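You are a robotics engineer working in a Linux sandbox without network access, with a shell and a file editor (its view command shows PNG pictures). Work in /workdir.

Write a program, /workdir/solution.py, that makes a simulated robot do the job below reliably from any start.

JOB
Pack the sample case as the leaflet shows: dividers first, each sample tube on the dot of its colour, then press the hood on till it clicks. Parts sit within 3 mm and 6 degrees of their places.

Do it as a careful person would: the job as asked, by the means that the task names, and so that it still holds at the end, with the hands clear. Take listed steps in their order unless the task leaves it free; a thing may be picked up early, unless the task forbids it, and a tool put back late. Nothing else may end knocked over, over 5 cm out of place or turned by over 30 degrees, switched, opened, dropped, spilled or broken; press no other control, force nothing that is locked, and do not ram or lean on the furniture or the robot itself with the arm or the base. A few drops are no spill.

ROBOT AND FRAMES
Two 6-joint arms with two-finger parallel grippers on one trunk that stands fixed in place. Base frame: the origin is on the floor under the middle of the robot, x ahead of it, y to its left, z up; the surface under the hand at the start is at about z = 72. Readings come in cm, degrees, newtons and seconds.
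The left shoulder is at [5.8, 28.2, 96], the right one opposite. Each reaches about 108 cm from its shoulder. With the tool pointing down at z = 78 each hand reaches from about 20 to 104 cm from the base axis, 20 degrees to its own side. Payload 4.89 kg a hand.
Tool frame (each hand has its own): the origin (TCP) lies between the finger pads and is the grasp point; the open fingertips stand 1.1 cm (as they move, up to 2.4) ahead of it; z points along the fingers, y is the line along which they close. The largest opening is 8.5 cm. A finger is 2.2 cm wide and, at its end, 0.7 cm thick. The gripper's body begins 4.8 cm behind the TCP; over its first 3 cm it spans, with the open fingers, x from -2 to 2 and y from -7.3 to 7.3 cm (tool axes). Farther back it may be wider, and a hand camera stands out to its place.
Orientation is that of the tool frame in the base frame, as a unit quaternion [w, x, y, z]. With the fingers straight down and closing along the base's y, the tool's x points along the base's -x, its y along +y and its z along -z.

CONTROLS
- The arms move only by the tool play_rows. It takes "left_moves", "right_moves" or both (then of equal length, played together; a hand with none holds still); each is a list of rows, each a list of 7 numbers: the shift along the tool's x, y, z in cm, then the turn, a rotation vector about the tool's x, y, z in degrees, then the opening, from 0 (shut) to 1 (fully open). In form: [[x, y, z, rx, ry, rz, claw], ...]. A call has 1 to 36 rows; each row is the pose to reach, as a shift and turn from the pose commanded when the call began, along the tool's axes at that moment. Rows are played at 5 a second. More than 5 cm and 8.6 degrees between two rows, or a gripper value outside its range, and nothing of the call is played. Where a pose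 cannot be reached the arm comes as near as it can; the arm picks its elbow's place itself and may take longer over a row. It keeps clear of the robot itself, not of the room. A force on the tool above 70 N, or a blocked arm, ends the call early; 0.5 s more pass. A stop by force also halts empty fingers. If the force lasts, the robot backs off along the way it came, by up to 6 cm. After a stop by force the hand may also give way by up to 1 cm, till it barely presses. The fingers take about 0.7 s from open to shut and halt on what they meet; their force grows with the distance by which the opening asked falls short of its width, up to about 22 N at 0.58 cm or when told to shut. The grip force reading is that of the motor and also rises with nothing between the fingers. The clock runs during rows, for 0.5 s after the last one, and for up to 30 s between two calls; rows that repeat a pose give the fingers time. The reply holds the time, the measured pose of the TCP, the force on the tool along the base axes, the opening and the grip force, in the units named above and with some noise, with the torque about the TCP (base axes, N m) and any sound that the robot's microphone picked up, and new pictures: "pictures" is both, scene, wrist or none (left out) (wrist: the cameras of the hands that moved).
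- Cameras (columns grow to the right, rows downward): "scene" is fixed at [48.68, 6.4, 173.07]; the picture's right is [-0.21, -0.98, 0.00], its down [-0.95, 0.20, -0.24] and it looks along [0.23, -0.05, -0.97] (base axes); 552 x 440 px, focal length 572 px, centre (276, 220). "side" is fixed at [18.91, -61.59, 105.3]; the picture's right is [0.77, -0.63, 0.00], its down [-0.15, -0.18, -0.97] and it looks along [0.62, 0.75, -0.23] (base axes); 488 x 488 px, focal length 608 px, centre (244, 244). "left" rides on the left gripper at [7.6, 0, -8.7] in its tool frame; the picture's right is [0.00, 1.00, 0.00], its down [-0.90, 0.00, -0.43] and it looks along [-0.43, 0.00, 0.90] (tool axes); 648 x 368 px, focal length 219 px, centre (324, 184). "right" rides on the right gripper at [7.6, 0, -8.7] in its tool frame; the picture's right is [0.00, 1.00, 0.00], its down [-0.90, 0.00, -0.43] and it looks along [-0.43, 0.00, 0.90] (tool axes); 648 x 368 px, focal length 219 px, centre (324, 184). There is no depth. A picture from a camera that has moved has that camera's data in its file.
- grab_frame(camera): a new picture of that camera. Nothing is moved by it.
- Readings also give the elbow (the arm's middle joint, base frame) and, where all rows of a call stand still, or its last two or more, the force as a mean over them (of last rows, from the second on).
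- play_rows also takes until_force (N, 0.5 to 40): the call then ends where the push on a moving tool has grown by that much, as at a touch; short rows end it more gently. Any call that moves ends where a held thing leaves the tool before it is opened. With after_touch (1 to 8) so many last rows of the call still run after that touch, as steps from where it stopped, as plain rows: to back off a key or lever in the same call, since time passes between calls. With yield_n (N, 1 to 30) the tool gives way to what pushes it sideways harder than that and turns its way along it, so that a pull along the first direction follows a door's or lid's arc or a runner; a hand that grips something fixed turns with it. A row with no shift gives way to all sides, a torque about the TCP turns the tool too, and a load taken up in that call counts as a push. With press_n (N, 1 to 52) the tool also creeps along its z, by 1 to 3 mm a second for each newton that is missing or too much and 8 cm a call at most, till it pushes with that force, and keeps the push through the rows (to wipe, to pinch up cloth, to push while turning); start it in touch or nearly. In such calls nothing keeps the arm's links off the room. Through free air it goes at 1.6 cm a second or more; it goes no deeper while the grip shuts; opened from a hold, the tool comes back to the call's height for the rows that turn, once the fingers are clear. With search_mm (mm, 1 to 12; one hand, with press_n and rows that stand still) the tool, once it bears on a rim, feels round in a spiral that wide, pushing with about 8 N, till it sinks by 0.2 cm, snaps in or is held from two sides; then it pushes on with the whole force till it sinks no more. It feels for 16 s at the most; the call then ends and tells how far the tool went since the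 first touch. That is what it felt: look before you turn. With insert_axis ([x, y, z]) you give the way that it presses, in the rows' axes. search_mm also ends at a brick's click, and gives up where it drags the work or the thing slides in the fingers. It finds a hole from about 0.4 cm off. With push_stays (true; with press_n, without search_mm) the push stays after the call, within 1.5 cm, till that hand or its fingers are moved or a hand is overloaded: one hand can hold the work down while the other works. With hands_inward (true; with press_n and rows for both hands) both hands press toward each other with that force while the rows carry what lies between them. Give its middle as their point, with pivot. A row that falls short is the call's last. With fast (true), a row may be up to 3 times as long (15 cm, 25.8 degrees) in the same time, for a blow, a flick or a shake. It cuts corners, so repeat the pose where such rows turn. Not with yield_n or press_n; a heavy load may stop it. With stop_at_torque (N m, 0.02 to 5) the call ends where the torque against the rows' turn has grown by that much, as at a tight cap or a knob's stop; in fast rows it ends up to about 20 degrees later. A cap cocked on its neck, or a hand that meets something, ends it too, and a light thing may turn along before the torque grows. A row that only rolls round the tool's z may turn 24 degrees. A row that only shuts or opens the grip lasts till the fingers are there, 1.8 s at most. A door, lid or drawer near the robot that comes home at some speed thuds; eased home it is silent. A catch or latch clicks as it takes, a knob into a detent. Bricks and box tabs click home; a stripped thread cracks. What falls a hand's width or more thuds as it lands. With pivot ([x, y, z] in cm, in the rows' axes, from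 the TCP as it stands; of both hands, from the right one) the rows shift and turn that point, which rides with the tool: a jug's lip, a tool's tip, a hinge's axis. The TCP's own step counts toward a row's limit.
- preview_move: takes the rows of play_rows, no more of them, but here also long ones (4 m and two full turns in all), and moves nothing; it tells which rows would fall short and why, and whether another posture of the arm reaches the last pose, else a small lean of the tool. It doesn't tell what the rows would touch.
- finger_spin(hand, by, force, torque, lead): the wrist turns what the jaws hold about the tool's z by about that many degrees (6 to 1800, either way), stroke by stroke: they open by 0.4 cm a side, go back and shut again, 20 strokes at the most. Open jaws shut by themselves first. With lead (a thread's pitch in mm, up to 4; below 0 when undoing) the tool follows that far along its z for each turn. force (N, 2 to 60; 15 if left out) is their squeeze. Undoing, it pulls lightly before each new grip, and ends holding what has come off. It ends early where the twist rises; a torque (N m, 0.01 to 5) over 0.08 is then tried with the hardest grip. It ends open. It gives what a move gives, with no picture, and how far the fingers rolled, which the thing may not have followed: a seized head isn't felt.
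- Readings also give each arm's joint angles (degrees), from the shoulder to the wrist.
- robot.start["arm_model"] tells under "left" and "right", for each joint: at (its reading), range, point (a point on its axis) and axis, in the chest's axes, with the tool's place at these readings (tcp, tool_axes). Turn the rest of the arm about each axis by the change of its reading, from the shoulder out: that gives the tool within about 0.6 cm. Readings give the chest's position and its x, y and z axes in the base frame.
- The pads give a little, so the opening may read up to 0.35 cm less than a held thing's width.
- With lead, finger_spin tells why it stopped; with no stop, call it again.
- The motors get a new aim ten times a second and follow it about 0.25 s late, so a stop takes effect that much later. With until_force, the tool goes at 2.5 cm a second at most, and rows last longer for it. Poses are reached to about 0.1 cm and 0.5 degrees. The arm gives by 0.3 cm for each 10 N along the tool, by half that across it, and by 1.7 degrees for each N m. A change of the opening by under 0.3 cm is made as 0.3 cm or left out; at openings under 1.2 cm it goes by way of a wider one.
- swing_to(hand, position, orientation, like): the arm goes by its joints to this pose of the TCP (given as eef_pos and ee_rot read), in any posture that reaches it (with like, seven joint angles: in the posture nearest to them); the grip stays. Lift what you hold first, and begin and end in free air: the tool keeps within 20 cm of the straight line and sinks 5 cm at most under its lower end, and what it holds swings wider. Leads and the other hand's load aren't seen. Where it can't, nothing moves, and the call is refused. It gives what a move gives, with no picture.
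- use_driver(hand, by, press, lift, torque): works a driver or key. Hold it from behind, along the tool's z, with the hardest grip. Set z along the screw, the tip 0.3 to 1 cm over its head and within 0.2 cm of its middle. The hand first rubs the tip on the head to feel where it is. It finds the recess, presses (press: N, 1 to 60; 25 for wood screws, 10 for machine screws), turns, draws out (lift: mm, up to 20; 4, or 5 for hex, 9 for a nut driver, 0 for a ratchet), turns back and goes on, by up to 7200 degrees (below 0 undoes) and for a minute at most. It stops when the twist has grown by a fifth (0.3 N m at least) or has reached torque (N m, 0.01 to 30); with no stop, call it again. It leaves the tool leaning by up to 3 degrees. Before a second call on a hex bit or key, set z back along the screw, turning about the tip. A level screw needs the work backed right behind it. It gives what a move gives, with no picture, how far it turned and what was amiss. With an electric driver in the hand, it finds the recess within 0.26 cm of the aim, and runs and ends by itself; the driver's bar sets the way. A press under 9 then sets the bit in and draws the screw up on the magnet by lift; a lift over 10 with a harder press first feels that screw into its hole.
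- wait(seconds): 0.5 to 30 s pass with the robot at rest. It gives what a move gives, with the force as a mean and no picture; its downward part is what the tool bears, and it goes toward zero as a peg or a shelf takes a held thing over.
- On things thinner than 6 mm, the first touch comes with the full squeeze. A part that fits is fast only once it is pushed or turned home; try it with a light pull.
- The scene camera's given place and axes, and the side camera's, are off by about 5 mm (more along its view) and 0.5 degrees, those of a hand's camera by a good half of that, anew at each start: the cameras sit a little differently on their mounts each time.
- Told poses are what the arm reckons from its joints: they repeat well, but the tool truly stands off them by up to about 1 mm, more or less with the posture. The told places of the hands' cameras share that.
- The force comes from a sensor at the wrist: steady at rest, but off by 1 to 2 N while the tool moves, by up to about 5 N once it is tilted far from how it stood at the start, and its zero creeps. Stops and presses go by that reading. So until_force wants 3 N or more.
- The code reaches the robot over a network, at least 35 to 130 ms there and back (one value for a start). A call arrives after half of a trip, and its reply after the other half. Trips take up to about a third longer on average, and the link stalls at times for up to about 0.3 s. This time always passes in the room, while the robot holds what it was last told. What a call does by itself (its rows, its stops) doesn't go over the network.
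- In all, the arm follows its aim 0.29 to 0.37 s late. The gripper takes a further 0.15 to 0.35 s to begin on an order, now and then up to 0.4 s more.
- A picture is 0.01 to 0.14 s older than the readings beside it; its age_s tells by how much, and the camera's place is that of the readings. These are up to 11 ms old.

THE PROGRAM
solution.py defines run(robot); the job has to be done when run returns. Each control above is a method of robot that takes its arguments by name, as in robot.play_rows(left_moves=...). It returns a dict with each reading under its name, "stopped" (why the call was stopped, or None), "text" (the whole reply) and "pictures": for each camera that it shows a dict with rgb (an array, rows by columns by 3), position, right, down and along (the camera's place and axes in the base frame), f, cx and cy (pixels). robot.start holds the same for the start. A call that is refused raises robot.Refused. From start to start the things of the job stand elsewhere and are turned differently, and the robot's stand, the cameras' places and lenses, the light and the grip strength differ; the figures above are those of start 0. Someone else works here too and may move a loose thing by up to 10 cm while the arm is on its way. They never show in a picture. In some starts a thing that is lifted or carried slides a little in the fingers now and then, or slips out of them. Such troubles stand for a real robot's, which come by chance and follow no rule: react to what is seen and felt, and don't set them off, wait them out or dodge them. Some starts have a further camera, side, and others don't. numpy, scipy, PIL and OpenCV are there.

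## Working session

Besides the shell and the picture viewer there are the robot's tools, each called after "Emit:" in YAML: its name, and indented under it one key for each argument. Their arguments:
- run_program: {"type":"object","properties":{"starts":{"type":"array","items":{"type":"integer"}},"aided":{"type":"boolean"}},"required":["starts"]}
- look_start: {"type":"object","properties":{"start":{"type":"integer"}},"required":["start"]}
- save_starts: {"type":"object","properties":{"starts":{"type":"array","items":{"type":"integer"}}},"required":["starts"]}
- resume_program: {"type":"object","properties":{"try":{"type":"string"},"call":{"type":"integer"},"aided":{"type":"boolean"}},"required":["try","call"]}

Start 0 reads:
time: 0.0
left_eef_pos: [60.1, 27.82, 101.65]
left_ee_rot: [0.0, 0.0, 1.0, 0.0]
left_contact_force: [0.0, 0.0, 0.0]
left_ft_torque: [0.0, 0.0, 0.0]
left_finger_gap: 8.53
left_grip_force: 0.1
left_joint angles: [0.8, 9.5, 0.0, 98.5, 108.0, 90.0, 0.8]
left_elbow: [12.99, 41.21, 137.89]
right_eef_pos: [66.94, -18.67, 102.49]
right_ee_rot: [0.001, 0.0, 1.0, 0.0]
right_contact_force: [0.0, 0.0, 0.0]
right_ft_torque: [0.0, 0.0, 0.0]
right_finger_gap: 8.53
right_grip_force: 0.0
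right_joint angles: [9.1, 21.6, 0.0, 81.4, 103.1, 90.0, 9.1]
right_elbow: [21.29, -38.77, 135.5]
chest position: [-0.01, -0.01, 96.0]
chest axes: [[1.0, 0.0, 0.0], [0.0, 1.0, 0.0], [0.0, 0.0, 1.0]]
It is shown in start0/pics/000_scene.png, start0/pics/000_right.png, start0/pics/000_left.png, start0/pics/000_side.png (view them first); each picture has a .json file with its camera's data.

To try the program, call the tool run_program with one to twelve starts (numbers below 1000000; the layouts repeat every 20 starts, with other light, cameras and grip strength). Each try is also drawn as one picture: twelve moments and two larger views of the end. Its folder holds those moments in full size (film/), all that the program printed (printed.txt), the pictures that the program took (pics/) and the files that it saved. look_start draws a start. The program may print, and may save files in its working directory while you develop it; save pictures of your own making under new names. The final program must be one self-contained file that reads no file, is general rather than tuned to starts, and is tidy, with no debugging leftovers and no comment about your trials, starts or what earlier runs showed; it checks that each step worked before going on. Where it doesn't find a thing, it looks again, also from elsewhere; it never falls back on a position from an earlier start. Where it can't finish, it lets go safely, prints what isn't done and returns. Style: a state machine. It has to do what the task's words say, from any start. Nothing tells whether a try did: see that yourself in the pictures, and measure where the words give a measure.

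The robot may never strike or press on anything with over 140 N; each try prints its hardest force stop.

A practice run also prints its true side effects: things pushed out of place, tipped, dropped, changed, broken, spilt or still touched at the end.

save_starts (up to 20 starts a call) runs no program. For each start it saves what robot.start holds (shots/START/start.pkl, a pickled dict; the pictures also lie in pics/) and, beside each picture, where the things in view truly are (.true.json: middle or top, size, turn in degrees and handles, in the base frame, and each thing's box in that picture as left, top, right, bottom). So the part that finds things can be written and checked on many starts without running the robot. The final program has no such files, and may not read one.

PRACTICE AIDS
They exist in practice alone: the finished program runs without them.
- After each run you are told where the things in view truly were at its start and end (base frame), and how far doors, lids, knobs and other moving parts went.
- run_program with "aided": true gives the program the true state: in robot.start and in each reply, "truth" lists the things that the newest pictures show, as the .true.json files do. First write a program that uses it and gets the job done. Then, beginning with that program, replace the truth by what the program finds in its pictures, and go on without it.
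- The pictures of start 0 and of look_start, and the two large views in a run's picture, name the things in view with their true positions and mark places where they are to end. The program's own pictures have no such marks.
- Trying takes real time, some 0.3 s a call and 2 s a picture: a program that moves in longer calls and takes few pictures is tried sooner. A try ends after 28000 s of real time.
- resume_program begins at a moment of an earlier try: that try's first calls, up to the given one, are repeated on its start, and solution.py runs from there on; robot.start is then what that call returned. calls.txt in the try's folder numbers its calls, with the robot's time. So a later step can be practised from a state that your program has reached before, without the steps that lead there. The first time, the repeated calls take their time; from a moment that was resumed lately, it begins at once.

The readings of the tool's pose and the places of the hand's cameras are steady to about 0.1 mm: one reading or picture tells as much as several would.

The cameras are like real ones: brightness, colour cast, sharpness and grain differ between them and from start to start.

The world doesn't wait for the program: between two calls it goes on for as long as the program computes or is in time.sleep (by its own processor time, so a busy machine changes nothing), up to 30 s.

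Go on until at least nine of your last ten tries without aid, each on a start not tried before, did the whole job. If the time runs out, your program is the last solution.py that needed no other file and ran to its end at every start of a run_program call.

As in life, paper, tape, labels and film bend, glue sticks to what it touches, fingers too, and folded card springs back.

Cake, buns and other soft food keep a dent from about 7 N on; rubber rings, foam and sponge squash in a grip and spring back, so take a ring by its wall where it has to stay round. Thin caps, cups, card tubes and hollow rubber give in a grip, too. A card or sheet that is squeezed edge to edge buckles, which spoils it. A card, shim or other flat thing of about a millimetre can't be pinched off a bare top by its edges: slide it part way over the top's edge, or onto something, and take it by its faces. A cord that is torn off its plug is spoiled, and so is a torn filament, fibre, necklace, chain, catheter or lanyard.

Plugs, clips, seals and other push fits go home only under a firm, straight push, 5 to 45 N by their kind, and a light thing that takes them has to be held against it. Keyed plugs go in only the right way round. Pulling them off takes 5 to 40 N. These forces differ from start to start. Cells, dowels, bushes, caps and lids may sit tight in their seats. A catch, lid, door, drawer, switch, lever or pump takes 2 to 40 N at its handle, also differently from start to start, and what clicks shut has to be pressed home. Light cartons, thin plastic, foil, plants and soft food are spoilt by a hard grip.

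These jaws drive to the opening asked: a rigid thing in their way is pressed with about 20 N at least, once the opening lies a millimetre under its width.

```bash
cd /workdir; ls -laR . | head -60; cat start0/pics/*.json; nproc; free -g; python3 -c "import cv2, scipy, numpy; print(cv2.__version__, scipy.__version__, numpy.__version__)"
```

```text
.:
total 16
drwxr-xr-x  4 agent agent 4096 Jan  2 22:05 .
drwxr-xr-x 22 root  root  4096 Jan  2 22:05 ..
drwxr-xr-x  2 agent agent 4096 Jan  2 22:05 pics
drwxr-xr-x  3 agent agent 4096 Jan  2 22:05 start0

./pics:
total 8
drwxr-xr-x 2 agent agent 4096 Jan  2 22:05 .
drwxr-xr-x 4 agent agent 4096 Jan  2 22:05 ..

./start0:
total 12
drwxr-xr-x 3 agent agent 4096 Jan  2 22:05 .
drwxr-xr-x 4 agent agent 4096 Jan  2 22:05 ..
drwxr-xr-x 2 agent agent 4096 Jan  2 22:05 pics

./start0/pics:
total 1464
drwxr-xr-x 2 agent agent   4096 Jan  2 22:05 .
drwxr-xr-x 3 agent agent   4096 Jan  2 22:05 ..
-rw-r--r-- 1 agent agent    195 Jan  1  1970 000_left.json
-rw-r--r-- 1 agent agent 358874 Jan  1  1970 000_left.png
-rw-r--r-- 1 agent agent    195 Jan  1  1970 000_right.json
-rw-r--r-- 1 agent agent 356933 Jan  1  1970 000_right.png
-rw-r--r-- 1 agent agent    194 Jan  1  1970 000_scene.json
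-rw-r--r-- 1 agent agent 359680 Jan  1  1970 000_scene.png
-rw-r--r-- 1 agent agent    196 Jan  1  1970 000_side.json
-rw-r--r-- 1 agent agent 392847 Jan  1  1970 000_side.png
{"position": [52.41, 27.78, 110.29], "right": [-0.0006, 1.0, -0.0004], "down": [0.9026, 0.0007, 0.4305], "along": [0.4305, -0.0001, -0.9026], "f": 218.7, "cx": 324.0, "cy": 184.0, "age_s": 0.044}{"position": [59.29, -18.71, 111.13], "right": [-0.0007, 1.0, -0.0001], "down": [0.9021, 0.0006, 0.4315], "along": [0.4315, 0.0002, -0.9021], "f": 218.7, "cx": 324.0, "cy": 184.0, "age_s": 0.023}{"position": [48.68, 6.4, 173.07], "right": [-0.2069, -0.9784, 0.0], "down": [-0.9503, 0.201, -0.2376], "along": [0.2325, -0.0492, -0.9714], "f": 571.9, "cx": 276.0, "cy": 220.0, "age_s": 0.075}{"position": [18.91, -61.59, 105.3], "right": [0.7727, -0.6347, 0.0], "down": [-0.1485, -0.1807, -0.9723], "along": [0.6171, 0.7513, -0.2339], "f": 607.6, "cx": 244.0, "cy": 244.0, "age_s": 0.091}2
               total        used        free      shared  buff/cache   available
Mem:               3           0           3           0           0           3
Swap:              0           0           0
4.12.0 1.16.1 2.3.5
```

View /workdir/start0/pics/000_scene.png

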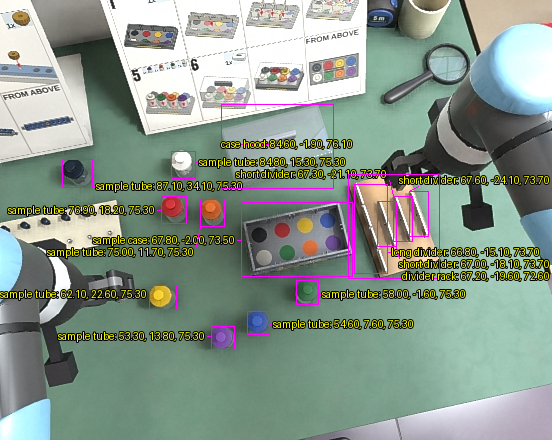

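View /workdir/start0/pics/000_right.png

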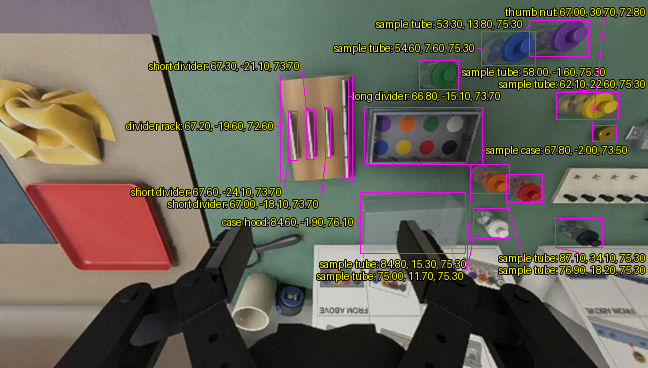

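View /workdir/start0/pics/000_left.png

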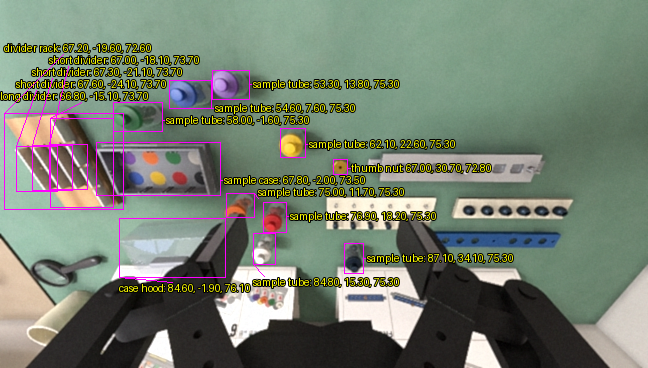

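View /workdir/start0/pics/000_side.png

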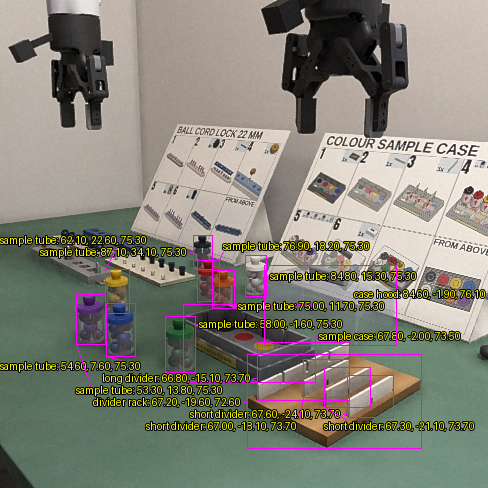

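Emit:
save_starts:
  starts: [0,1,2,3,4,5,6,7,8,9,10,11,12,13,14,15,16,17,18,19]

```text
shots/0: start.pkl, pics/000_scene.true.json, pics/000_right.true.json, pics/000_left.true.json, pics/000_side.true.json
shots/1: start.pkl, pics/000_scene.true.json, pics/000_right.true.json, pics/000_left.true.json, pics/000_side.true.json
shots/2: start.pkl, pics/000_scene.true.json, pics/000_right.true.json, pics/000_left.true.json, pics/000_side.true.json
shots/3: start.pkl, pics/000_scene.true.json, pics/000_right.true.json, pics/000_left.true.json, pics/000_side.true.json
shots/4: start.pkl, pics/000_scene.true.json, pics/000_right.true.json, pics/000_left.true.json, pics/000_side.true.json
shots/5: start.pkl, pics/000_scene.true.json, pics/000_right.true.json, pics/000_left.true.json, pics/000_side.true.json
shots/6: start.pkl, pics/000_scene.true.json, pics/000_right.true.json, pics/000_left.true.json, pics/000_side.true.json
shots/7: start.pkl, pics/000_scene.true.json, pics/000_right.true.json, pics/000_left.true.json, pics/000_side.true.json
shots/8: start.pkl, pics/000_scene.true.json, pics/000_right.true.json, pics/000_left.true.json, pics/000_side.true.json
shots/9: start.pkl, pics/000_scene.true.json, pics/000_right.true.json, pics/000_left.true.json, pics/000_side.true.json
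shots/10: start.pkl, pics/000_scene.true.json, pics/000_right.true.json, pics/000_left.true.json, pics/000_side.true.json
shots/11: start.pkl, pics/000_scene.true.json, pics/000_right.true.json, pics/000_left.true.json, pics/000_side.true.json
shots/12: start.pkl, pics/000_scene.true.json, pics/000_right.true.json, pics/000_left.true.json, pics/000_side.true.json
shots/13: start.pkl, pics/000_scene.true.json, pics/000_right.true.json, pics/000_left.true.json, pics/000_side.true.json
shots/14: start.pkl, pics/000_scene.true.json, pics/000_right.true.json, pics/000_left.true.json, pics/000_side.true.json
shots/15: start.pkl, pics/000_scene.true.json, pics/000_right.true.json, pics/000_left.true.json, pics/000_side.true.json
shots/16: start.pkl, pics/000_scene.true.json, pics/000_right.true.json, pics/000_left.true.json, pics/000_side.true.json
shots/17: start.pkl, pics/000_scene.true.json, pics/000_right.true.json, pics/000_left.true.json, pics/000_side.true.json
shots/18: start.pkl, pics/000_scene.true.json, pics/000_right.true.json, pics/000_left.true.json, pics/000_side.true.json
shots/19: start.pkl, pics/000_scene.true.json, pics/000_right.true.json, pics/000_left.true.json, pics/000_side.true.json
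```

```bash
cd /workdir; ls -R shots/0; cat shots/0/pics/000_scene.true.json; echo; cat shots/0/pics/000_left.true.json; python3 -c "
import pickle
s=pickle.load(open('shots/0/start.pkl','rb'))
for k,v in s.items():
    if k=='pictures':
        for c,p in v.items(): print(c,{a:(b if a!='rgb' else b.shape) for a,b in p.items()})
    else: print(k,repr(v))
"
```

```text
shots/0:
pics
start.pkl

shots/0/pics:
000_left.json
000_left.png
000_left.true.json
000_right.json
000_right.png
000_right.true.json
000_scene.json
000_scene.png
000_scene.true.json
000_side.json
000_side.png
000_side.true.json
{"time_s": 0.0, "things": [{"name": "sample case", "centre": [67.8, -2.0, 73.5], "size": [18.1, 9.7, 3.1], "yaw": -89.0, "tilt": 0, "foot_top_z": [72.0, 75.1], "box": [241, 202, 352, 276]}, {"name": "long divider", "centre": [66.8, -15.1, 73.7], "size": [16.4, 0.3, 2.5], "yaw": 5.0, "tilt": 0, "foot_top_z": [72.5, 75.0], "box": [354, 184, 387, 273]}, {"name": "short divider", "centre": [67.6, -24.1, 73.7], "size": [8.0, 0.3, 2.5], "yaw": 5.0, "tilt": 0, "foot_top_z": [72.5, 75.0], "box": [409, 191, 428, 236]}, {"name": "short divider", "centre": [67.3, -21.1, 73.7], "size": [8.0, 0.3, 2.5], "yaw": 5.0, "tilt": 0, "foot_top_z": [72.5, 75.0], "box": [393, 196, 412, 241]}, {"name": "short divider", "centre": [67.0, -18.1, 73.7], "size": [8.0, 0.3, 2.5], "yaw": 5.0, "tilt": 0, "foot_top_z": [72.5, 75.0], "box": [377, 201, 396, 246]}, {"name": "sample tube", "centre": [87.1, 34.1, 75.3], "size": [3.6, 3.6, 6.6], "yaw": 137.0, "tilt": 0, "foot_top_z": [72.0, 78.6], "box": [62, 159, 92, 187]}, {"name": "sample tube", "centre": [76.9, 18.2, 75.3], "size": [3.6, 3.6, 6.6], "yaw": 85.0, "tilt": 0, "foot_top_z": [72.0, 78.6], "box": [161, 196, 186, 223]}, {"name": "sample tube", "centre": [62.1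, 22.6, 75.3], "size": [3.6, 3.6, 6.6], "yaw": -71.0, "tilt": 0, "foot_top_z": [72.0, 78.6], "box": [149, 285, 176, 309]}, {"name": "sample tube", "centre": [54.6, 7.6, 75.3], "size": [3.6, 3.6, 6.6], "yaw": -7.0, "tilt": 0, "foot_top_z": [72.0, 78.6], "box": [247, 311, 269, 334]}, {"name": "sample tube", "centre": [84.8, 15.3, 75.3], "size": [3.6, 3.6, 6.6], "yaw": -40.0, "tilt": 0, "foot_top_z": [72.0, 78.6], "box": [171, 151, 195, 178]}, {"name": "sample tube", "centre": [58.0, -1.6, 75.3], "size": [3.6, 3.6, 6.6], "yaw": 128.0, "tilt": 0, "foot_top_z": [72.0, 78.6], "box": [296, 280, 318, 304]}, {"name": "sample tube", "centre": [75.0, 11.7, 75.3], "size": [3.6, 3.6, 6.6], "yaw": -79.0, "tilt": 0, "foot_top_z": [72.0, 78.6], "box": [200, 199, 224, 226]}, {"name": "sample tube", "centre": [53.3, 13.8, 75.3], "size": [3.6, 3.6, 6.6], "yaw": -34.0, "tilt": 0, "foot_top_z": [72.0, 78.6], "box": [211, 326, 234, 349]}, {"name": "case hood", "centre": [84.6, -1.9, 76.1], "size": [18.0, 9.6, 8.2], "yaw": -86.0, "tilt": 0, "foot_top_z": [72.0, 80.2], "box": [221, 104, 333, 188]}, {"name": "thumb nut", "centre": [67.0, 30.7, 72.8], "size": [2.6, 2.6, 1.6], "yaw": 0.0, "tilt": 0, "foot_top_z": [72.0, 73.6]}, {"name": "divider rack", "centre": [67.2, -19.6, 72.6], "size": [17.6, 11.0, 1.2], "yaw": 5.0, "tilt": 0, "foot_top_z": [72.0, 73.2], "box": [348, 174, 439, 278]}]}
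{"time_s": 0.0, "things": [{"name": "sample case", "centre": [67.8, -2.0, 73.5], "size": [18.1, 9.7, 3.1], "yaw": -89.0, "tilt": 0, "foot_top_z": [72.0, 75.1], "box": [96, 142, 220, 195]}, {"name": "long divider", "centre": [66.8, -15.1, 73.7], "size": [16.4, 0.3, 2.5], "yaw": 5.0, "tilt": 0, "foot_top_z": [72.5, 75.0], "box": [50, 118, 113, 207]}, {"name": "short divider", "centre": [67.6, -24.1, 73.7], "size": [8.0, 0.3, 2.5], "yaw": 5.0, "tilt": 0, "foot_top_z": [72.5, 75.0], "box": [16, 146, 57, 191]}, {"name": "short divider", "centre": [67.3, -21.1, 73.7], "size": [8.0, 0.3, 2.5], "yaw": 5.0, "tilt": 0, "foot_top_z": [72.5, 75.0], "box": [32, 145, 72, 190]}, {"name": "short divider", "centre": [67.0, -18.1, 73.7], "size": [8.0, 0.3, 2.5], "yaw": 5.0, "tilt": 0, "foot_top_z": [72.5, 75.0], "box": [49, 144, 87, 189]}, {"name": "sample tube", "centre": [87.1, 34.1, 75.3], "size": [3.6, 3.6, 6.6], "yaw": 137.0, "tilt": 0, "foot_top_z": [72.0, 78.6], "box": [344, 243, 363, 273]}, {"name": "sample tube", "centre": [76.9, 18.2, 75.3], "size": [3.6, 3.6, 6.6], "yaw": 85.0, "tilt": 0, "foot_top_z": [72.0, 78.6], "box": [263, 202, 286, 232]}, {"name": "sample tube", "centre": [62.1, 22.6, 75.3], "size": [3.6, 3.6, 6.6], "yaw": -71.0, "tilt": 0, "foot_top_z": [72.0, 78.6], "box": [280, 128, 305, 157]}, {"name": "sample tube", "centre": [54.6, 7.6, 75.3], "size": [3.6, 3.6, 6.6], "yaw": -7.0, "tilt": 0, "foot_top_z": [72.0, 78.6], "box": [169, 80, 211, 108]}, {"name": "sample tube", "centre": [84.8, 15.3, 75.3], "size": [3.6, 3.6, 6.6], "yaw": -40.0, "tilt": 0, "foot_top_z": [72.0, 78.6], "box": [253, 233, 275, 264]}, {"name": "sample tube", "centre": [58.0, -1.6, 75.3], "size": [3.6, 3.6, 6.6], "yaw": 128.0, "tilt": 0, "foot_top_z": [72.0, 78.6], "box": [113, 102, 162, 131]},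 {"name": "sample tube", "centre": [75.0, 11.7, 75.3], "size": [3.6, 3.6, 6.6], "yaw": -79.0, "tilt": 0, "foot_top_z": [72.0, 78.6], "box": [226, 193, 254, 217]}, {"name": "sample tube", "centre": [53.3, 13.8, 75.3], "size": [3.6, 3.6, 6.6], "yaw": -34.0, "tilt": 0, "foot_top_z": [72.0, 78.6], "box": [212, 70, 249, 99]}, {"name": "case hood", "centre": [84.6, -1.9, 76.1], "size": [18.0, 9.6, 8.2], "yaw": -86.0, "tilt": 0, "foot_top_z": [72.0, 80.2], "box": [119, 218, 225, 277]}, {"name": "thumb nut", "centre": [67.0, 30.7, 72.8], "size": [2.6, 2.6, 1.6], "yaw": 0.0, "tilt": 0, "foot_top_z": [72.0, 73.6], "box": [333, 159, 347, 174]}, {"name": "divider rack", "centre": [67.2, -19.6, 72.6], "size": [17.6, 11.0, 1.2], "yaw": 5.0, "tilt": 0, "foot_top_z": [72.0, 73.2], "box": [4, 113, 123, 209]}]}stopped None
text 'time: 0.0\nleft_eef_pos: [60.1, 27.82, 101.65]\nleft_ee_rot: [0.0, 0.0, 1.0, 0.0]\nleft_contact_force: [0.0, 0.0, 0.0]\nleft_ft_torque: [0.0, 0.0, 0.0]\nleft_finger_gap: 8.53\nleft_grip_force: 0.1\nleft_joint angles: [0.8, 9.5, 0.0, 98.5, 108.0, 90.0, 0.8]\nleft_elbow: [12.99, 41.21, 137.89]\nright_eef_pos: [66.94, -18.67, 102.49]\nright_ee_rot: [0.001, 0.0, 1.0, 0.0]\nright_contact_force: [0.0, 0.0, 0.0]\nright_ft_torque: [0.0, 0.0, 0.0]\nright_finger_gap: 8.53\nright_grip_force: 0.0\nright_joint angles: [9.1, 21.6, 0.0, 81.4, 103.1, 90.0, 9.1]\nright_elbow: [21.29, -38.77, 135.5]\nchest position: [-0.01, -0.01, 96.0]\nchest axes: [[1.0, 0.0, 0.0], [0.0, 1.0, 0.0], [0.0, 0.0, 1.0]]'
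time 0.0
left_eef_pos [60.1, 27.82, 101.65]
left_ee_rot [0.0, 0.0, 1.0, 0.0]
left_contact_force [0.0, 0.0, 0.0]
left_ft_torque [0.0, 0.0, 0.0]
left_finger_gap 8.53
left_grip_force 0.1
left_joint angles [0.8, 9.5, 0.0, 98.5, 108.0, 90.0, 0.8]
left_elbow [12.99, 41.21, 137.89]
right_eef_pos [66.94, -18.67, 102.49]
right_ee_rot [0.001, 0.0, 1.0, 0.0]
right_contact_force [0.0, 0.0, 0.0]
right_ft_torque [0.0, 0.0, 0.0]
right_finger_gap 8.53
right_grip_force 0.0
right_joint angles [9.1, 21.6, 0.0, 81.4, 103.1, 90.0, 9.1]
right_elbow [21.29, -38.77, 135.5]
chest position [-0.01, -0.01, 96.0]
chest axes [[1.0, 0.0, 0.0], [0.0, 1.0, 0.0], [0.0, 0.0, 1.0]]
scene {'position': array([ 48.68,   6.4 , 173.07]), 'right': array([-0.2069, -0.9784,  0.    ]), 'down': array([-0.9503,  0.201 , -0.2376]), 'along': array([ 0.2325, -0.0492, -0.9714]), 'f': 571.9, 'cx': 276.0, 'cy': 220.0, 'age_s': 0.075, 'rgb': (440, 552, 3)}
right {'position': array([ 59.29, -18.71, 111.13]), 'right': array([-7.e-04,  1.e+00, -1.e-04]), 'down': array([9.021e-01, 6.000e-04, 4.315e-01]), 'along': array([ 4.315e-01,  2.000e-04, -9.021e-01]), 'f': 218.7, 'cx': 324.0, 'cy': 184.0, 'age_s': 0.023, 'rgb': (368, 648, 3)}
left {'position': array([ 52.41,  27.78, 110.29]), 'right': array([-6.e-04,  1.e+00, -4.e-04]), 'down': array([9.026e-01, 7.000e-04, 4.305e-01]), 'along': array([ 4.305e-01, -1.000e-04, -9.026e-01]), 'f': 218.7, 'cx': 324.0, 'cy': 184.0, 'age_s': 0.044, 'rgb': (368, 648, 3)}
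side {'position': array([ 18.91, -61.59, 105.3 ]), 'right': array([ 0.7727, -0.6347,  0.    ]), 'down': array([-0.1485, -0.1807, -0.9723]), 'along': array([ 0.6171,  0.7513, -0.2339]), 'f': 607.6, 'cx': 244.0, 'cy': 244.0, 'age_s': 0.091, 'rgb': (488, 488, 3)}
arm_model {'left': {'at': [0.79, 9.45, 0.0, 98.48, 107.98, 89.97, 0.79], 'range': [[-170.0, 170.0], [-95.0, 112.0], [0.0, 0.0], [2.0, 164.0], [-66.0, 273.0], [-170.0, 170.0], [-175.0, 175.0]], 'point': [[6.0, 42.0, 0.0], [5.81, 28.2, 0.0], [5.81, 28.2, 0.0], [12.97, 41.2, 41.92], [50.26, 40.69, 29.85], [50.09, 27.99, 29.85], [60.09, 27.84, 19.86]], 'axis': [[0.0, 0.0, -1.0], [0.0139, 0.9999, 0.0], [0.0, 0.0, 0.0], [0.0139, 0.9999, 0.0], [-0.0139, -0.9999, 0.0], [0.9999, -0.0139, 0.0007], [-0.0007, 0.0005, 1.0]], 'slides': [False, False, False, False, False, False, False], 'tcp': [60.1, 27.84, 5.65], 'tool_axes': [[-1.0, 0.0001, -0.0007], [0.0001, 1.0, -0.0005], [0.0007, -0.0005, -1.0]]}, 'right': {'at': [9.11, 21.6, 0.0, 81.41, 103.1, 90.03, 9.13], 'range': [[-170.0, 170.0], [-95.0, 112.0], [0.0, 0.0], [2.0, 164.0], [-66.0, 273.0], [-170.0, 170.0], [-175.0, 175.0]], 'point': [[6.0, -42.0, 0.0], [3.81, -28.37, 0.0], [3.81, -28.37, 0.0], [21.34, -38.83, 39.52], [59.05, -32.78, 30.69], [57.04, -20.24, 30.69], [66.93, -18.66, 20.71]], 'axis': [[0.0, 0.0, 1.0], [-0.1584, 0.9874, 0.0], [0.0, 0.0, 0.0], [-0.1584, 0.9874, 0.0], [0.1584, -0.9874, 0.0], [-0.9874, -0.1584, -0.0017], [0.0018, -0.0003, -1.0]], 'slides': [False, False, False, False, False, False, False], 'tcp': [66.95, -18.66, 6.51], 'tool_axes': [[-1.0, 0.0002, -0.0018], [0.0002, 1.0, -0.0003], [0.0018, -0.0003, -1.0]]}}
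```

```bash
cd /workdir; mkdir -p tmp; cat > summ.py <<'E'
import json,glob,pickle
for s in range(20):
    th={}
    for f in sorted(glob.glob(f'shots/{s}/pics/*.true.json')):
        for t in json.load(open(f))['things']:
            th[(t['name'],tuple(t['centre']))]=t
    st=pickle.load(open(f'shots/{s}/start.pkl','rb'))
    print('==',s,list(st['pictures']),st['left_eef_pos'],st['right_eef_pos'],st['chest position'],st['pictures']['scene']['position'],[st['pictures'][c]['f'] for c in st['pictures']])
    for k,t in sorted(th.items()):
        print('   ',t['name'],t['centre'],t['size'],t['yaw'],t['foot_top_z'], {a:b for a,b in t.items() if a not in('name','centre','size','yaw','foot_top_z','box','tilt')})
E
python3 summ.py | grep -v "sample tube" ; python3 summ.py | grep "sample tube" | awk '{print $6,$7,$8}' | sort | uniq -c
python3 - <<'E'
import cv2,numpy as np
for k in range(4):
    ims=[cv2.imread(f'/workdir/shots/{s}/pics/000_scene.png') for s in range(k*6,min(20,k*6+6))]
    ims=[cv2.resize(i,(552,440)) for i in ims]
    while len(ims)<6: ims.append(ims[0]*0)
    cv2.imwrite(f'/workdir/tmp/m{k}.png',np.vstack([np.hstack(ims[:3]),np.hstack(ims[3:])]))
E
```

```text
== 0 ['scene', 'right', 'left', 'side'] [60.1, 27.82, 101.65] [66.94, -18.67, 102.49] [-0.01, -0.01, 96.0] [ 48.68   6.4  173.07] [571.9, 218.7, 218.7, 607.6]
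    case hood [84.6, -1.9, 76.1] [18.0, 9.6, 8.2] -86.0 [72.0, 80.2] {}
    divider rack [67.2, -19.6, 72.6] [17.6, 11.0, 1.2] 5.0 [72.0, 73.2] {}
    long divider [66.8, -15.1, 73.7] [16.4, 0.3, 2.5] 5.0 [72.5, 75.0] {}
    sample case [67.8, -2.0, 73.5] [18.1, 9.7, 3.1] -89.0 [72.0, 75.1] {}
    short divider [67.0, -18.1, 73.7] [8.0, 0.3, 2.5] 5.0 [72.5, 75.0] {}
    short divider [67.3, -21.1, 73.7] [8.0, 0.3, 2.5] 5.0 [72.5, 75.0] {}
    short divider [67.6, -24.1, 73.7] [8.0, 0.3, 2.5] 5.0 [72.5, 75.0] {}
    thumb nut [67.0, 30.7, 72.8] [2.6, 2.6, 1.6] 0.0 [72.0, 73.6] {}
== 1 ['scene', 'right', 'left', 'side'] [65.48, 40.04, 105.76] [64.4, -12.02, 99.39] [-0.02, -0.01, 95.99] [ 51.69  35.82 171.22] [490.1, 218.7, 218.7, 438.7]
    case hood [83.1, 5.7, 76.1] [18.0, 9.6, 8.2] -101.0 [72.0, 80.2] {}
    divider rack [64.8, -17.2, 72.6] [17.6, 11.0, 1.2] 19.0 [72.0, 73.2] {}
    long divider [63.4, -13.0, 73.7] [16.4, 0.3, 2.5] 19.0 [72.5, 75.0] {}
    sample case [58.2, 1.4, 73.5] [18.1, 9.7, 3.1] 15.0 [72.0, 75.1] {}
    short divider [64.3, -15.8, 73.7] [8.0, 0.3, 2.5] 19.0 [72.5, 75.0] {}
    short divider [65.3, -18.7, 73.7] [8.0, 0.3, 2.5] 19.0 [72.5, 75.0] {}
    short divider [66.3, -21.5, 73.7] [8.0, 0.3, 2.5] 19.0 [72.5, 75.0] {}
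    thumb nut [67.0, 35.7, 72.8] [2.6, 2.6, 1.6] 0.0 [72.0, 73.6] {}
== 2 ['scene', 'right', 'left', 'side'] [56.47, 25.94, 105.54] [62.11, -22.48, 96.54] [-0.01, 0.02, 95.99] [ 49.24   1.54 172.52] [447.6, 218.7, 218.7, 503.5]
    case hood [77.4, -8.8, 76.1] [18.0, 9.6, 8.2] -80.0 [72.0, 80.2] {}
    divider rack [55.9, -20.7, 72.6] [17.6, 11.0, 1.2] 2.0 [72.0, 73.2] {}
    long divider [55.7, -16.3, 73.7] [16.4, 0.3, 2.5] 2.0 [72.5, 75.0] {}
    sample case [63.1, -0.6, 73.5] [18.1, 9.7, 3.1] -94.0 [72.0, 75.1] {}
    short divider [55.8, -19.2, 73.7] [8.0, 0.3, 2.5] 2.0 [72.5, 75.0] {}
    short divider [56.0, -22.2, 73.7] [8.0, 0.3, 2.5] 2.0 [72.5, 75.0] {}
    short divider [56.1, -25.2, 73.7] [8.0, 0.3, 2.5] 2.0 [72.5, 75.0] {}
    thumb nut [62.0, 30.7, 72.8] [2.6, 2.6, 1.6] 0.0 [72.0, 73.6] {}
== 3 ['scene', 'right', 'left', 'side'] [58.81, 30.28, 100.1] [61.64, -29.32, 104.91] [0.01, 0.03, 95.99] [ 36.94 -12.31 168.99] [580.6, 218.7, 218.7, 670.4]
    case hood [82.8, -0.4, 76.1] [18.0, 9.6, 8.2] -89.0 [72.0, 80.2] {}
    long divider [74.3, -13.7, 73.7] [16.4, 0.3, 2.5] -7.0 [72.5, 75.0] {}
    loose plunger [79.6, 30.2, 73.5] [1.3, 1.3, 2.1] -90.0 [72.5, 74.6] {}
    sample case [68.3, -0.9, 73.5] [18.1, 9.7, 3.1] -91.0 [72.0, 75.1] {}
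    short divider [73.3, -22.7, 73.7] [8.0, 0.3, 2.5] -7.0 [72.5, 75.0] {}
    short divider [73.6, -19.7, 73.7] [8.0, 0.3, 2.5] -7.0 [72.5, 75.0] {}
    short divider [74.0, -16.7, 73.7] [8.0, 0.3, 2.5] -7.0 [72.5, 75.0] {}
    thumb nut [67.0, 30.7, 72.8] [2.6, 2.6, 1.6] 0.0 [72.0, 73.6] {}
== 4 ['scene', 'right', 'left', 'side'] [47.9, 35.5, 100.22] [55.72, -5.98, 103.24] [0.01, -0.0, 96.02] [ 54.94  20.61 175.54] [410.7, 218.7, 218.7, 478.1]
    case hood [86.5, 9.7, 76.1] [18.0, 9.6, 8.2] -90.0 [72.0, 80.2] {}
    divider rack [72.3, -7.5, 72.6] [17.6, 11.0, 1.2] 8.0 [72.0, 73.2] {}
    long divider [71.6, -3.0, 73.7] [16.4, 0.3, 2.5] 8.0 [72.5, 75.0] {}
    sample case [71.8, 11.8, 73.5] [18.1, 9.7, 3.1] 91.0 [72.0, 75.1] {}
    short divider [72.0, -6.0, 73.7] [8.0, 0.3, 2.5] 8.0 [72.5, 75.0] {}
    short divider [72.5, -9.0, 73.7] [8.0, 0.3, 2.5] 8.0 [72.5, 75.0] {}
    short divider [72.9, -11.9, 73.7] [8.0, 0.3, 2.5] 8.0 [72.5, 75.0] {}
    thumb nut [72.0, 40.7, 72.8] [2.6, 2.6, 1.6] 0.0 [72.0, 73.6] {}
== 5 ['scene', 'right', 'left', 'side'] [54.26, 36.67, 105.45] [64.34, -5.71, 97.4] [0.02, 0.01, 96.0] [ 54.13  19.89 167.  ] [461.6, 218.7, 218.7, 534.6]
    case hood [81.5, 9.7, 76.1] [18.0, 9.6, 8.2] -90.0 [72.0, 80.2] {}
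    divider rack [71.1, -10.4, 72.6] [17.6, 11.0, 1.2] 11.0 [72.0, 73.2] {}
    long divider [70.3, -5.9, 73.7] [16.4, 0.3, 2.5] 11.0 [72.5, 75.0] {}
    sample case [68.3, 13.2, 73.5] [18.1, 9.7, 3.1] -97.0 [72.0, 75.1] {}
    short divider [70.9, -8.9, 73.7] [8.0, 0.3, 2.5] 11.0 [72.5, 75.0] {}
    short divider [71.4, -11.8, 73.7] [8.0, 0.3, 2.5] 11.0 [72.5, 75.0] {}
    short divider [72.0, -14.8, 73.7] [8.0, 0.3, 2.5] 11.0 [72.5, 75.0] {}
    thumb nut [67.0, 40.7, 72.8] [2.6, 2.6, 1.6] 0.0 [72.0, 73.6] {}
== 6 ['scene', 'right', 'left', 'side'] [66.16, 31.6, 98.72] [54.44, -13.45, 101.7] [-0.01, 0.01, 96.0] [ 36.2   28.26 205.07] [581.2, 218.7, 218.7, 665.2]
    case hood [90.8, -1.3, 76.1] [18.0, 9.6, 8.2] -88.0 [72.0, 80.2] {}
    long divider [76.9, -14.1, 73.7] [16.4, 0.3, 2.5] 0.0 [72.5, 75.0] {}
    loose plunger [89.6, 30.2, 73.5] [1.3, 1.3, 2.1] -90.0 [72.5, 74.6] {}
    sample case [78.1, -0.3, 73.5] [18.1, 9.7, 3.1] -93.0 [72.0, 75.1] {}
    short divider [76.9, -23.1, 73.7] [8.0, 0.3, 2.5] 0.0 [72.5, 75.0] {}
    short divider [76.9, -20.1, 73.7] [8.0, 0.3, 2.5] 0.0 [72.5, 75.0] {}
    short divider [76.9, -17.1, 73.7] [8.0, 0.3, 2.5] 0.0 [72.5, 75.0] {}
    thumb nut [77.0, 30.7, 72.8] [2.6, 2.6, 1.6] 0.0 [72.0, 73.6] {}
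== 7 ['scene', 'right', 'left', 'side'] [62.74, 39.93, 100.3] [72.2, -23.81, 97.47] [0.0, 0.02, 96.01] [ 53.84 -15.05 171.19] [418.6, 218.7, 218.7, 636.6]
    case hood [85.7, -5.6, 76.1] [18.0, 9.6, 8.2] -94.0 [72.0, 80.2] {}
    divider rack [66.3, -15.7, 72.6] [17.6, 11.0, 1.2] 25.0 [72.0, 73.2] {}
    long divider [64.4, -11.6, 73.7] [16.4, 0.3, 2.5] 25.0 [72.5, 75.0] {}
    sample case [72.5, 4.5, 73.5] [18.1, 9.7, 3.1] -92.0 [72.0, 75.1] {}
    short divider [65.7, -14.3, 73.7] [8.0, 0.3, 2.5] 25.0 [72.5, 75.0] {}
    short divider [66.9, -17.1, 73.7] [8.0, 0.3, 2.5] 25.0 [72.5, 75.0] {}
    short divider [68.2, -19.8, 73.7] [8.0, 0.3, 2.5] 25.0 [72.5, 75.0] {}
    thumb nut [72.0, 35.7, 72.8] [2.6, 2.6, 1.6] 0.0 [72.0, 73.6] {}
== 8 ['scene', 'right', 'left', 'side'] [65.22, 40.63, 105.19] [55.65, -6.59, 104.9] [0.01, 0.0, 95.99] [ 50.62  25.88 173.99] [474.6, 218.7, 218.7, 670.4]
    case hood [81.9, 3.2, 76.1] [18.0, 9.6, 8.2] 82.0 [72.0, 80.2] {}
    divider rack [64.3, -11.4, 72.6] [17.6, 11.0, 1.2] 18.0 [72.0, 73.2] {}
    long divider [63.0, -7.1, 73.7] [16.4, 0.3, 2.5] 18.0 [72.5, 75.0] {}
    sample case [68.7, 11.0, 73.5] [18.1, 9.7, 3.1] -91.0 [72.0, 75.1] {}
    short divider [63.9, -9.9, 73.7] [8.0, 0.3, 2.5] 18.0 [72.5, 75.0] {}
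    short divider [64.8, -12.8, 73.7] [8.0, 0.3, 2.5] 18.0 [72.5, 75.0] {}
    short divider [65.7, -15.6, 73.7] [8.0, 0.3, 2.5] 18.0 [72.5, 75.0] {}
    thumb nut [67.0, 40.7, 72.8] [2.6, 2.6, 1.6] 0.0 [72.0, 73.6] {}
== 9 ['scene', 'right', 'left', 'side'] [55.03, 30.27, 101.37] [62.22, -12.7, 106.41] [0.01, -0.0, 95.99] [ 52.08   5.76 177.76] [434.3, 218.7, 218.7, 431.6]
    case hood [92.0, 1.0, 76.1] [18.0, 9.6, 8.2] -85.0 [72.0, 80.2] {}
    divider rack [81.9, -18.5, 72.6] [17.6, 11.0, 1.2] -3.0 [72.0, 73.2] {}
    long divider [82.2, -14.0, 73.7] [16.4, 0.3, 2.5] -3.0 [72.5, 75.0] {}
    sample case [72.6, 1.9, 73.5] [18.1, 9.7, 3.1] -2.0 [72.0, 75.1] {}
    short divider [81.7, -23.0, 73.7] [8.0, 0.3, 2.5] -3.0 [72.5, 75.0] {}
    short divider [81.8, -20.0, 73.7] [8.0, 0.3, 2.5] -3.0 [72.5, 75.0] {}
    short divider [82.0, -17.0, 73.7] [8.0, 0.3, 2.5] -3.0 [72.5, 75.0] {}
    thumb nut [77.0, 30.7, 72.8] [2.6, 2.6, 1.6] 0.0 [72.0, 73.6] {}
== 10 ['scene', 'right', 'left', 'side'] [62.42, 45.52, 105.58] [54.82, -11.57, 104.58] [0.02, -0.0, 96.03] [ 50.71   8.62 172.85] [452.0, 218.7, 218.7, 550.0]
    case hood [80.8, 10.1, 76.1] [18.0, 9.6, 8.2] -98.0 [72.0, 80.2] {}
    divider rack [65.8, -11.5, 72.6] [17.6, 11.0, 1.2] 10.0 [72.0, 73.2] {}
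    long divider [65.0, -7.0, 73.7] [16.4, 0.3, 2.5] 10.0 [72.5, 75.0] {}
    sample case [60.4, 9.5, 73.5] [18.1, 9.7, 3.1] 145.0 [72.0, 75.1] {}
    short divider [65.5, -10.0, 73.7] [8.0, 0.3, 2.5] 10.0 [72.5, 75.0] {}
    short divider [66.1, -12.9, 73.7] [8.0, 0.3, 2.5] 10.0 [72.5, 75.0] {}
    short divider [66.6, -15.9, 73.7] [8.0, 0.3, 2.5] 10.0 [72.5, 75.0] {}
    thumb nut [67.0, 40.7, 72.8] [2.6, 2.6, 1.6] 0.0 [72.0, 73.6] {}
== 11 ['scene', 'right', 'left', 'side'] [64.97, 25.95, 105.47] [59.25, -19.49, 98.95] [0.01, 0.0, 96.0] [ 47.41  -4.71 172.29] [536.2, 218.7, 218.7, 489.0]
    case hood [84.1, -0.8, 76.1] [18.0, 9.6, 8.2] -97.0 [72.0, 80.2] {}
    divider rack [73.5, -20.4, 72.6] [17.6, 11.0, 1.2] -1.0 [72.0, 73.2] {}
    long divider [73.5, -15.9, 73.7] [16.4, 0.3, 2.5] -1.0 [72.5, 75.0] {}
    sample case [67.0, -1.7, 73.5] [18.1, 9.7, 3.1] -90.0 [72.0, 75.1] {}
    short divider [73.4, -24.9, 73.7] [8.0, 0.3, 2.5] -1.0 [72.5, 75.0] {}
    short divider [73.4, -21.9, 73.7] [8.0, 0.3, 2.5] -1.0 [72.5, 75.0] {}
    short divider [73.5, -18.9, 73.7] [8.0, 0.3, 2.5] -1.0 [72.5, 75.0] {}
    thumb nut [67.0, 30.7, 72.8] [2.6, 2.6, 1.6] 0.0 [72.0, 73.6] {}
== 12 ['scene', 'right', 'left', 'side'] [58.4, 37.63, 105.11] [51.77, -21.48, 101.91] [0.01, -0.01, 96.0] [ 27.03  -2.66 173.08] [515.1, 218.7, 218.7, 512.6]
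    case hood [81.4, 3.8, 76.1] [18.0, 9.6, 8.2] -95.0 [72.0, 80.2] {}
    divider rack [61.3, -14.0, 72.6] [17.6, 11.0, 1.2] 16.0 [72.0, 73.2] {}
    long divider [60.0, -9.7, 73.7] [16.4, 0.3, 2.5] 16.0 [72.5, 75.0] {}
    sample case [54.1, 0.9, 73.5] [18.1, 9.7, 3.1] 1.0 [72.0, 75.1] {}
    short divider [60.8, -12.5, 73.7] [8.0, 0.3, 2.5] 16.0 [72.5, 75.0] {}
    short divider [61.7, -15.4, 73.7] [8.0, 0.3, 2.5] 16.0 [72.5, 75.0] {}
    short divider [62.5, -18.3, 73.7] [8.0, 0.3, 2.5] 16.0 [72.5, 75.0] {}
    thumb nut [67.0, 35.7, 72.8] [2.6, 2.6, 1.6] 0.0 [72.0, 73.6] {}
== 13 ['scene', 'right', 'left', 'side'] [62.62, 31.85, 99.94] [52.73, -18.96, 103.58] [0.01, -0.01, 96.0] [ 44.4    7.44 175.45] [415.9, 218.7, 218.7, 433.4]
    case hood [82.1, -0.5, 76.1] [18.0, 9.6, 8.2] -95.0 [72.0, 80.2] {}
    long divider [65.9, -16.7, 73.7] [16.4, 0.3, 2.5] 9.0 [72.5, 75.0] {}
    loose plunger [79.6, 30.2, 73.5] [1.3, 1.3, 2.1] -90.0 [72.5, 74.6] {}
    sample case [69.4, -0.1, 73.5] [18.1, 9.7, 3.1] -94.0 [72.0, 75.1] {}
    short divider [66.3, -19.7, 73.7] [8.0, 0.3, 2.5] 9.0 [72.5, 75.0] {}
    short divider [66.8, -22.7, 73.7] [8.0, 0.3, 2.5] 9.0 [72.5, 75.0] {}
    short divider [67.3, -25.6, 73.7] [8.0, 0.3, 2.5] 9.0 [72.5, 75.0] {}
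    thumb nut [67.0, 30.7, 72.8] [2.6, 2.6, 1.6] 0.0 [72.0, 73.6] {}
== 14 ['scene', 'right', 'left', 'side'] [57.01, 48.53, 97.03] [69.08, -15.69, 96.0] [0.0, 0.01, 95.99] [ 49.44   7.58 175.01] [389.7, 218.7, 218.7, 610.7]
    case hood [82.6, 4.2, 76.1] [18.0, 9.6, 8.2] -93.0 [72.0, 80.2] {}
    divider rack [69.7, -13.9, 72.6] [17.6, 11.0, 1.2] -10.0 [72.0, 73.2] {}
    long divider [70.5, -9.5, 73.7] [16.4, 0.3, 2.5] -10.0 [72.5, 75.0] {}
    sample case [68.0, 7.7, 73.5] [18.1, 9.7, 3.1] -97.0 [72.0, 75.1] {}
    short divider [69.0, -18.3, 73.7] [8.0, 0.3, 2.5] -10.0 [72.5, 75.0] {}
    short divider [69.5, -15.4, 73.7] [8.0, 0.3, 2.5] -10.0 [72.5, 75.0] {}
    short divider [70.0, -12.4, 73.7] [8.0, 0.3, 2.5] -10.0 [72.5, 75.0] {}
    thumb nut [67.0, 35.7, 72.8] [2.6, 2.6, 1.6] 0.0 [72.0, 73.6] {}
== 15 ['scene', 'right', 'left', 'side'] [63.54, 32.22, 102.0] [52.51, -19.61, 106.59] [-0.01, 0.01, 95.99] [ 48.79  -0.99 174.69] [449.2, 218.7, 218.7, 556.1]
    case hood [84.9, -1.4, 76.1] [18.0, 9.6, 8.2] -88.0 [72.0, 80.2] {}
    long divider [59.6, -17.3, 73.7] [16.4, 0.3, 2.5] 32.0 [72.5, 75.0] {}
    loose plunger [79.6, 33.8, 73.5] [1.3, 1.3, 2.1] -90.0 [72.5, 74.6] {}
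    sample case [59.6, -0.1, 73.5] [18.1, 9.7, 3.1] 28.0 [72.0, 75.1] {}
    short divider [61.1, -19.8, 73.7] [8.0, 0.3, 2.5] 32.0 [72.5, 75.0] {}
    short divider [62.7, -22.4, 73.7] [8.0, 0.3, 2.5] 32.0 [72.5, 75.0] {}
    short divider [64.3, -24.9, 73.7] [8.0, 0.3, 2.5] 32.0 [72.5, 75.0] {}
    thumb nut [67.0, 30.7, 72.8] [2.6, 2.6, 1.6] 0.0 [72.0, 73.6] {}
== 16 ['scene', 'right', 'left', 'side'] [50.32, 43.34, 97.62] [61.09, -14.83, 97.55] [-0.0, 0.01, 95.99] [ 38.76  -7.03 172.99] [387.1, 218.7, 218.7, 445.0]
    case hood [74.0, 3.9, 76.1] [18.0, 9.6, 8.2] -81.0 [72.0, 80.2] {}
    divider rack [48.2, -14.4, 72.6] [17.6, 11.0, 1.2] -4.0 [72.0, 73.2] {}
    long divider [48.5, -9.9, 73.7] [16.4, 0.3, 2.5] -4.0 [72.5, 75.0] {}
    sample case [58.9, 7.5, 73.5] [18.1, 9.7, 3.1] 86.0 [72.0, 75.1] {}
    short divider [47.9, -18.9, 73.7] [8.0, 0.3, 2.5] -4.0 [72.5, 75.0] {}
    short divider [48.1, -15.9, 73.7] [8.0, 0.3, 2.5] -4.0 [72.5, 75.0] {}
    short divider [48.3, -12.9, 73.7] [8.0, 0.3, 2.5] -4.0 [72.5, 75.0] {}
    thumb nut [57.0, 35.7, 72.8] [2.6, 2.6, 1.6] 0.0 [72.0, 73.6] {}
== 17 ['scene', 'right', 'left', 'side'] [66.65, 44.0, 103.28] [55.52, -7.55, 105.48] [0.01, 0.0, 95.99] [ 19.58  34.47 202.47] [592.2, 218.7, 218.7, 575.9]
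    case hood [81.5, 9.7, 76.1] [18.0, 9.6, 8.2] -90.0 [72.0, 80.2] {}
    long divider [70.7, -4.3, 73.7] [16.4, 0.3, 2.5] -11.0 [72.5, 75.0] {}
    sample case [68.9, 12.8, 73.5] [18.1, 9.7, 3.1] -88.0 [72.0, 75.1] {}
    short divider [69.0, -13.1, 73.7] [8.0, 0.3, 2.5] -11.0 [72.5, 75.0] {}
    short divider [69.6, -10.2, 73.7] [8.0, 0.3, 2.5] -11.0 [72.5, 75.0] {}
    short divider [70.1, -7.2, 73.7] [8.0, 0.3, 2.5] -11.0 [72.5, 75.0] {}
    small spring [75.4, 47.5, 73.0] [0.7, 0.7, 1.0] 0.0 [72.5, 73.5] {}
    thumb nut [67.0, 40.7, 72.8] [2.6, 2.6, 1.6] 0.0 [72.0, 73.6] {}
== 18 ['scene', 'right', 'left', 'side'] [51.71, 21.7, 106.18] [53.95, -15.35, 106.9] [-0.01, 0.01, 96.0] [ 49.12  -9.89 170.45] [516.6, 218.7, 218.7, 478.9]
    case hood [93.5, -3.8, 76.1] [18.0, 9.6, 8.2] 83.0 [72.0, 80.2] {}
    divider rack [78.5, -22.5, 72.6] [17.6, 11.0, 1.2] 13.0 [72.0, 73.2] {}
    long divider [77.5, -18.1, 73.7] [16.4, 0.3, 2.5] 13.0 [72.5, 75.0] {}
    sample case [75.6, 0.8, 73.5] [18.1, 9.7, 3.1] 31.0 [72.0, 75.1] {}
    short divider [78.2, -21.0, 73.7] [8.0, 0.3, 2.5] 13.0 [72.5, 75.0] {}
    short divider [78.9, -23.9, 73.7] [8.0, 0.3, 2.5] 13.0 [72.5, 75.0] {}
    short divider [79.6, -26.9, 73.7] [8.0, 0.3, 2.5] 13.0 [72.5, 75.0] {}
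    thumb nut [77.0, 30.7, 72.8] [2.6, 2.6, 1.6] 0.0 [72.0, 73.6] {}
== 19 ['scene', 'right', 'left', 'side'] [67.78, 40.15, 97.03] [54.37, -13.57, 104.19] [0.01, -0.01, 96.01] [ 56.07  -7.77 175.46] [422.2, 218.7, 218.7, 437.3]
    case hood [87.6, 7.2, 76.1] [18.0, 9.6, 8.2] -93.0 [72.0, 80.2] {}
    long divider [70.6, -4.3, 73.7] [16.4, 0.3, 2.5] -1.0 [72.5, 75.0] {}
    loose plunger [84.6, 40.2, 73.5] [1.3, 1.3, 2.1] -90.0 [72.5, 74.6] {}
    sample case [74.5, 9.2, 73.5] [18.1, 9.7, 3.1] -92.0 [72.0, 75.1] {}
    short divider [70.4, -13.3, 73.7] [8.0, 0.3, 2.5] -1.0 [72.5, 75.0] {}
    short divider [70.5, -10.3, 73.7] [8.0, 0.3, 2.5] -1.0 [72.5, 75.0] {}
    short divider [70.5, -7.3, 73.7] [8.0, 0.3, 2.5] -1.0 [72.5, 75.0] {}
    thumb nut [72.0, 40.7, 72.8] [2.6, 2.6, 1.6] 0.0 [72.0, 73.6] {}
    160 [3.6, 3.6, 6.6]
```

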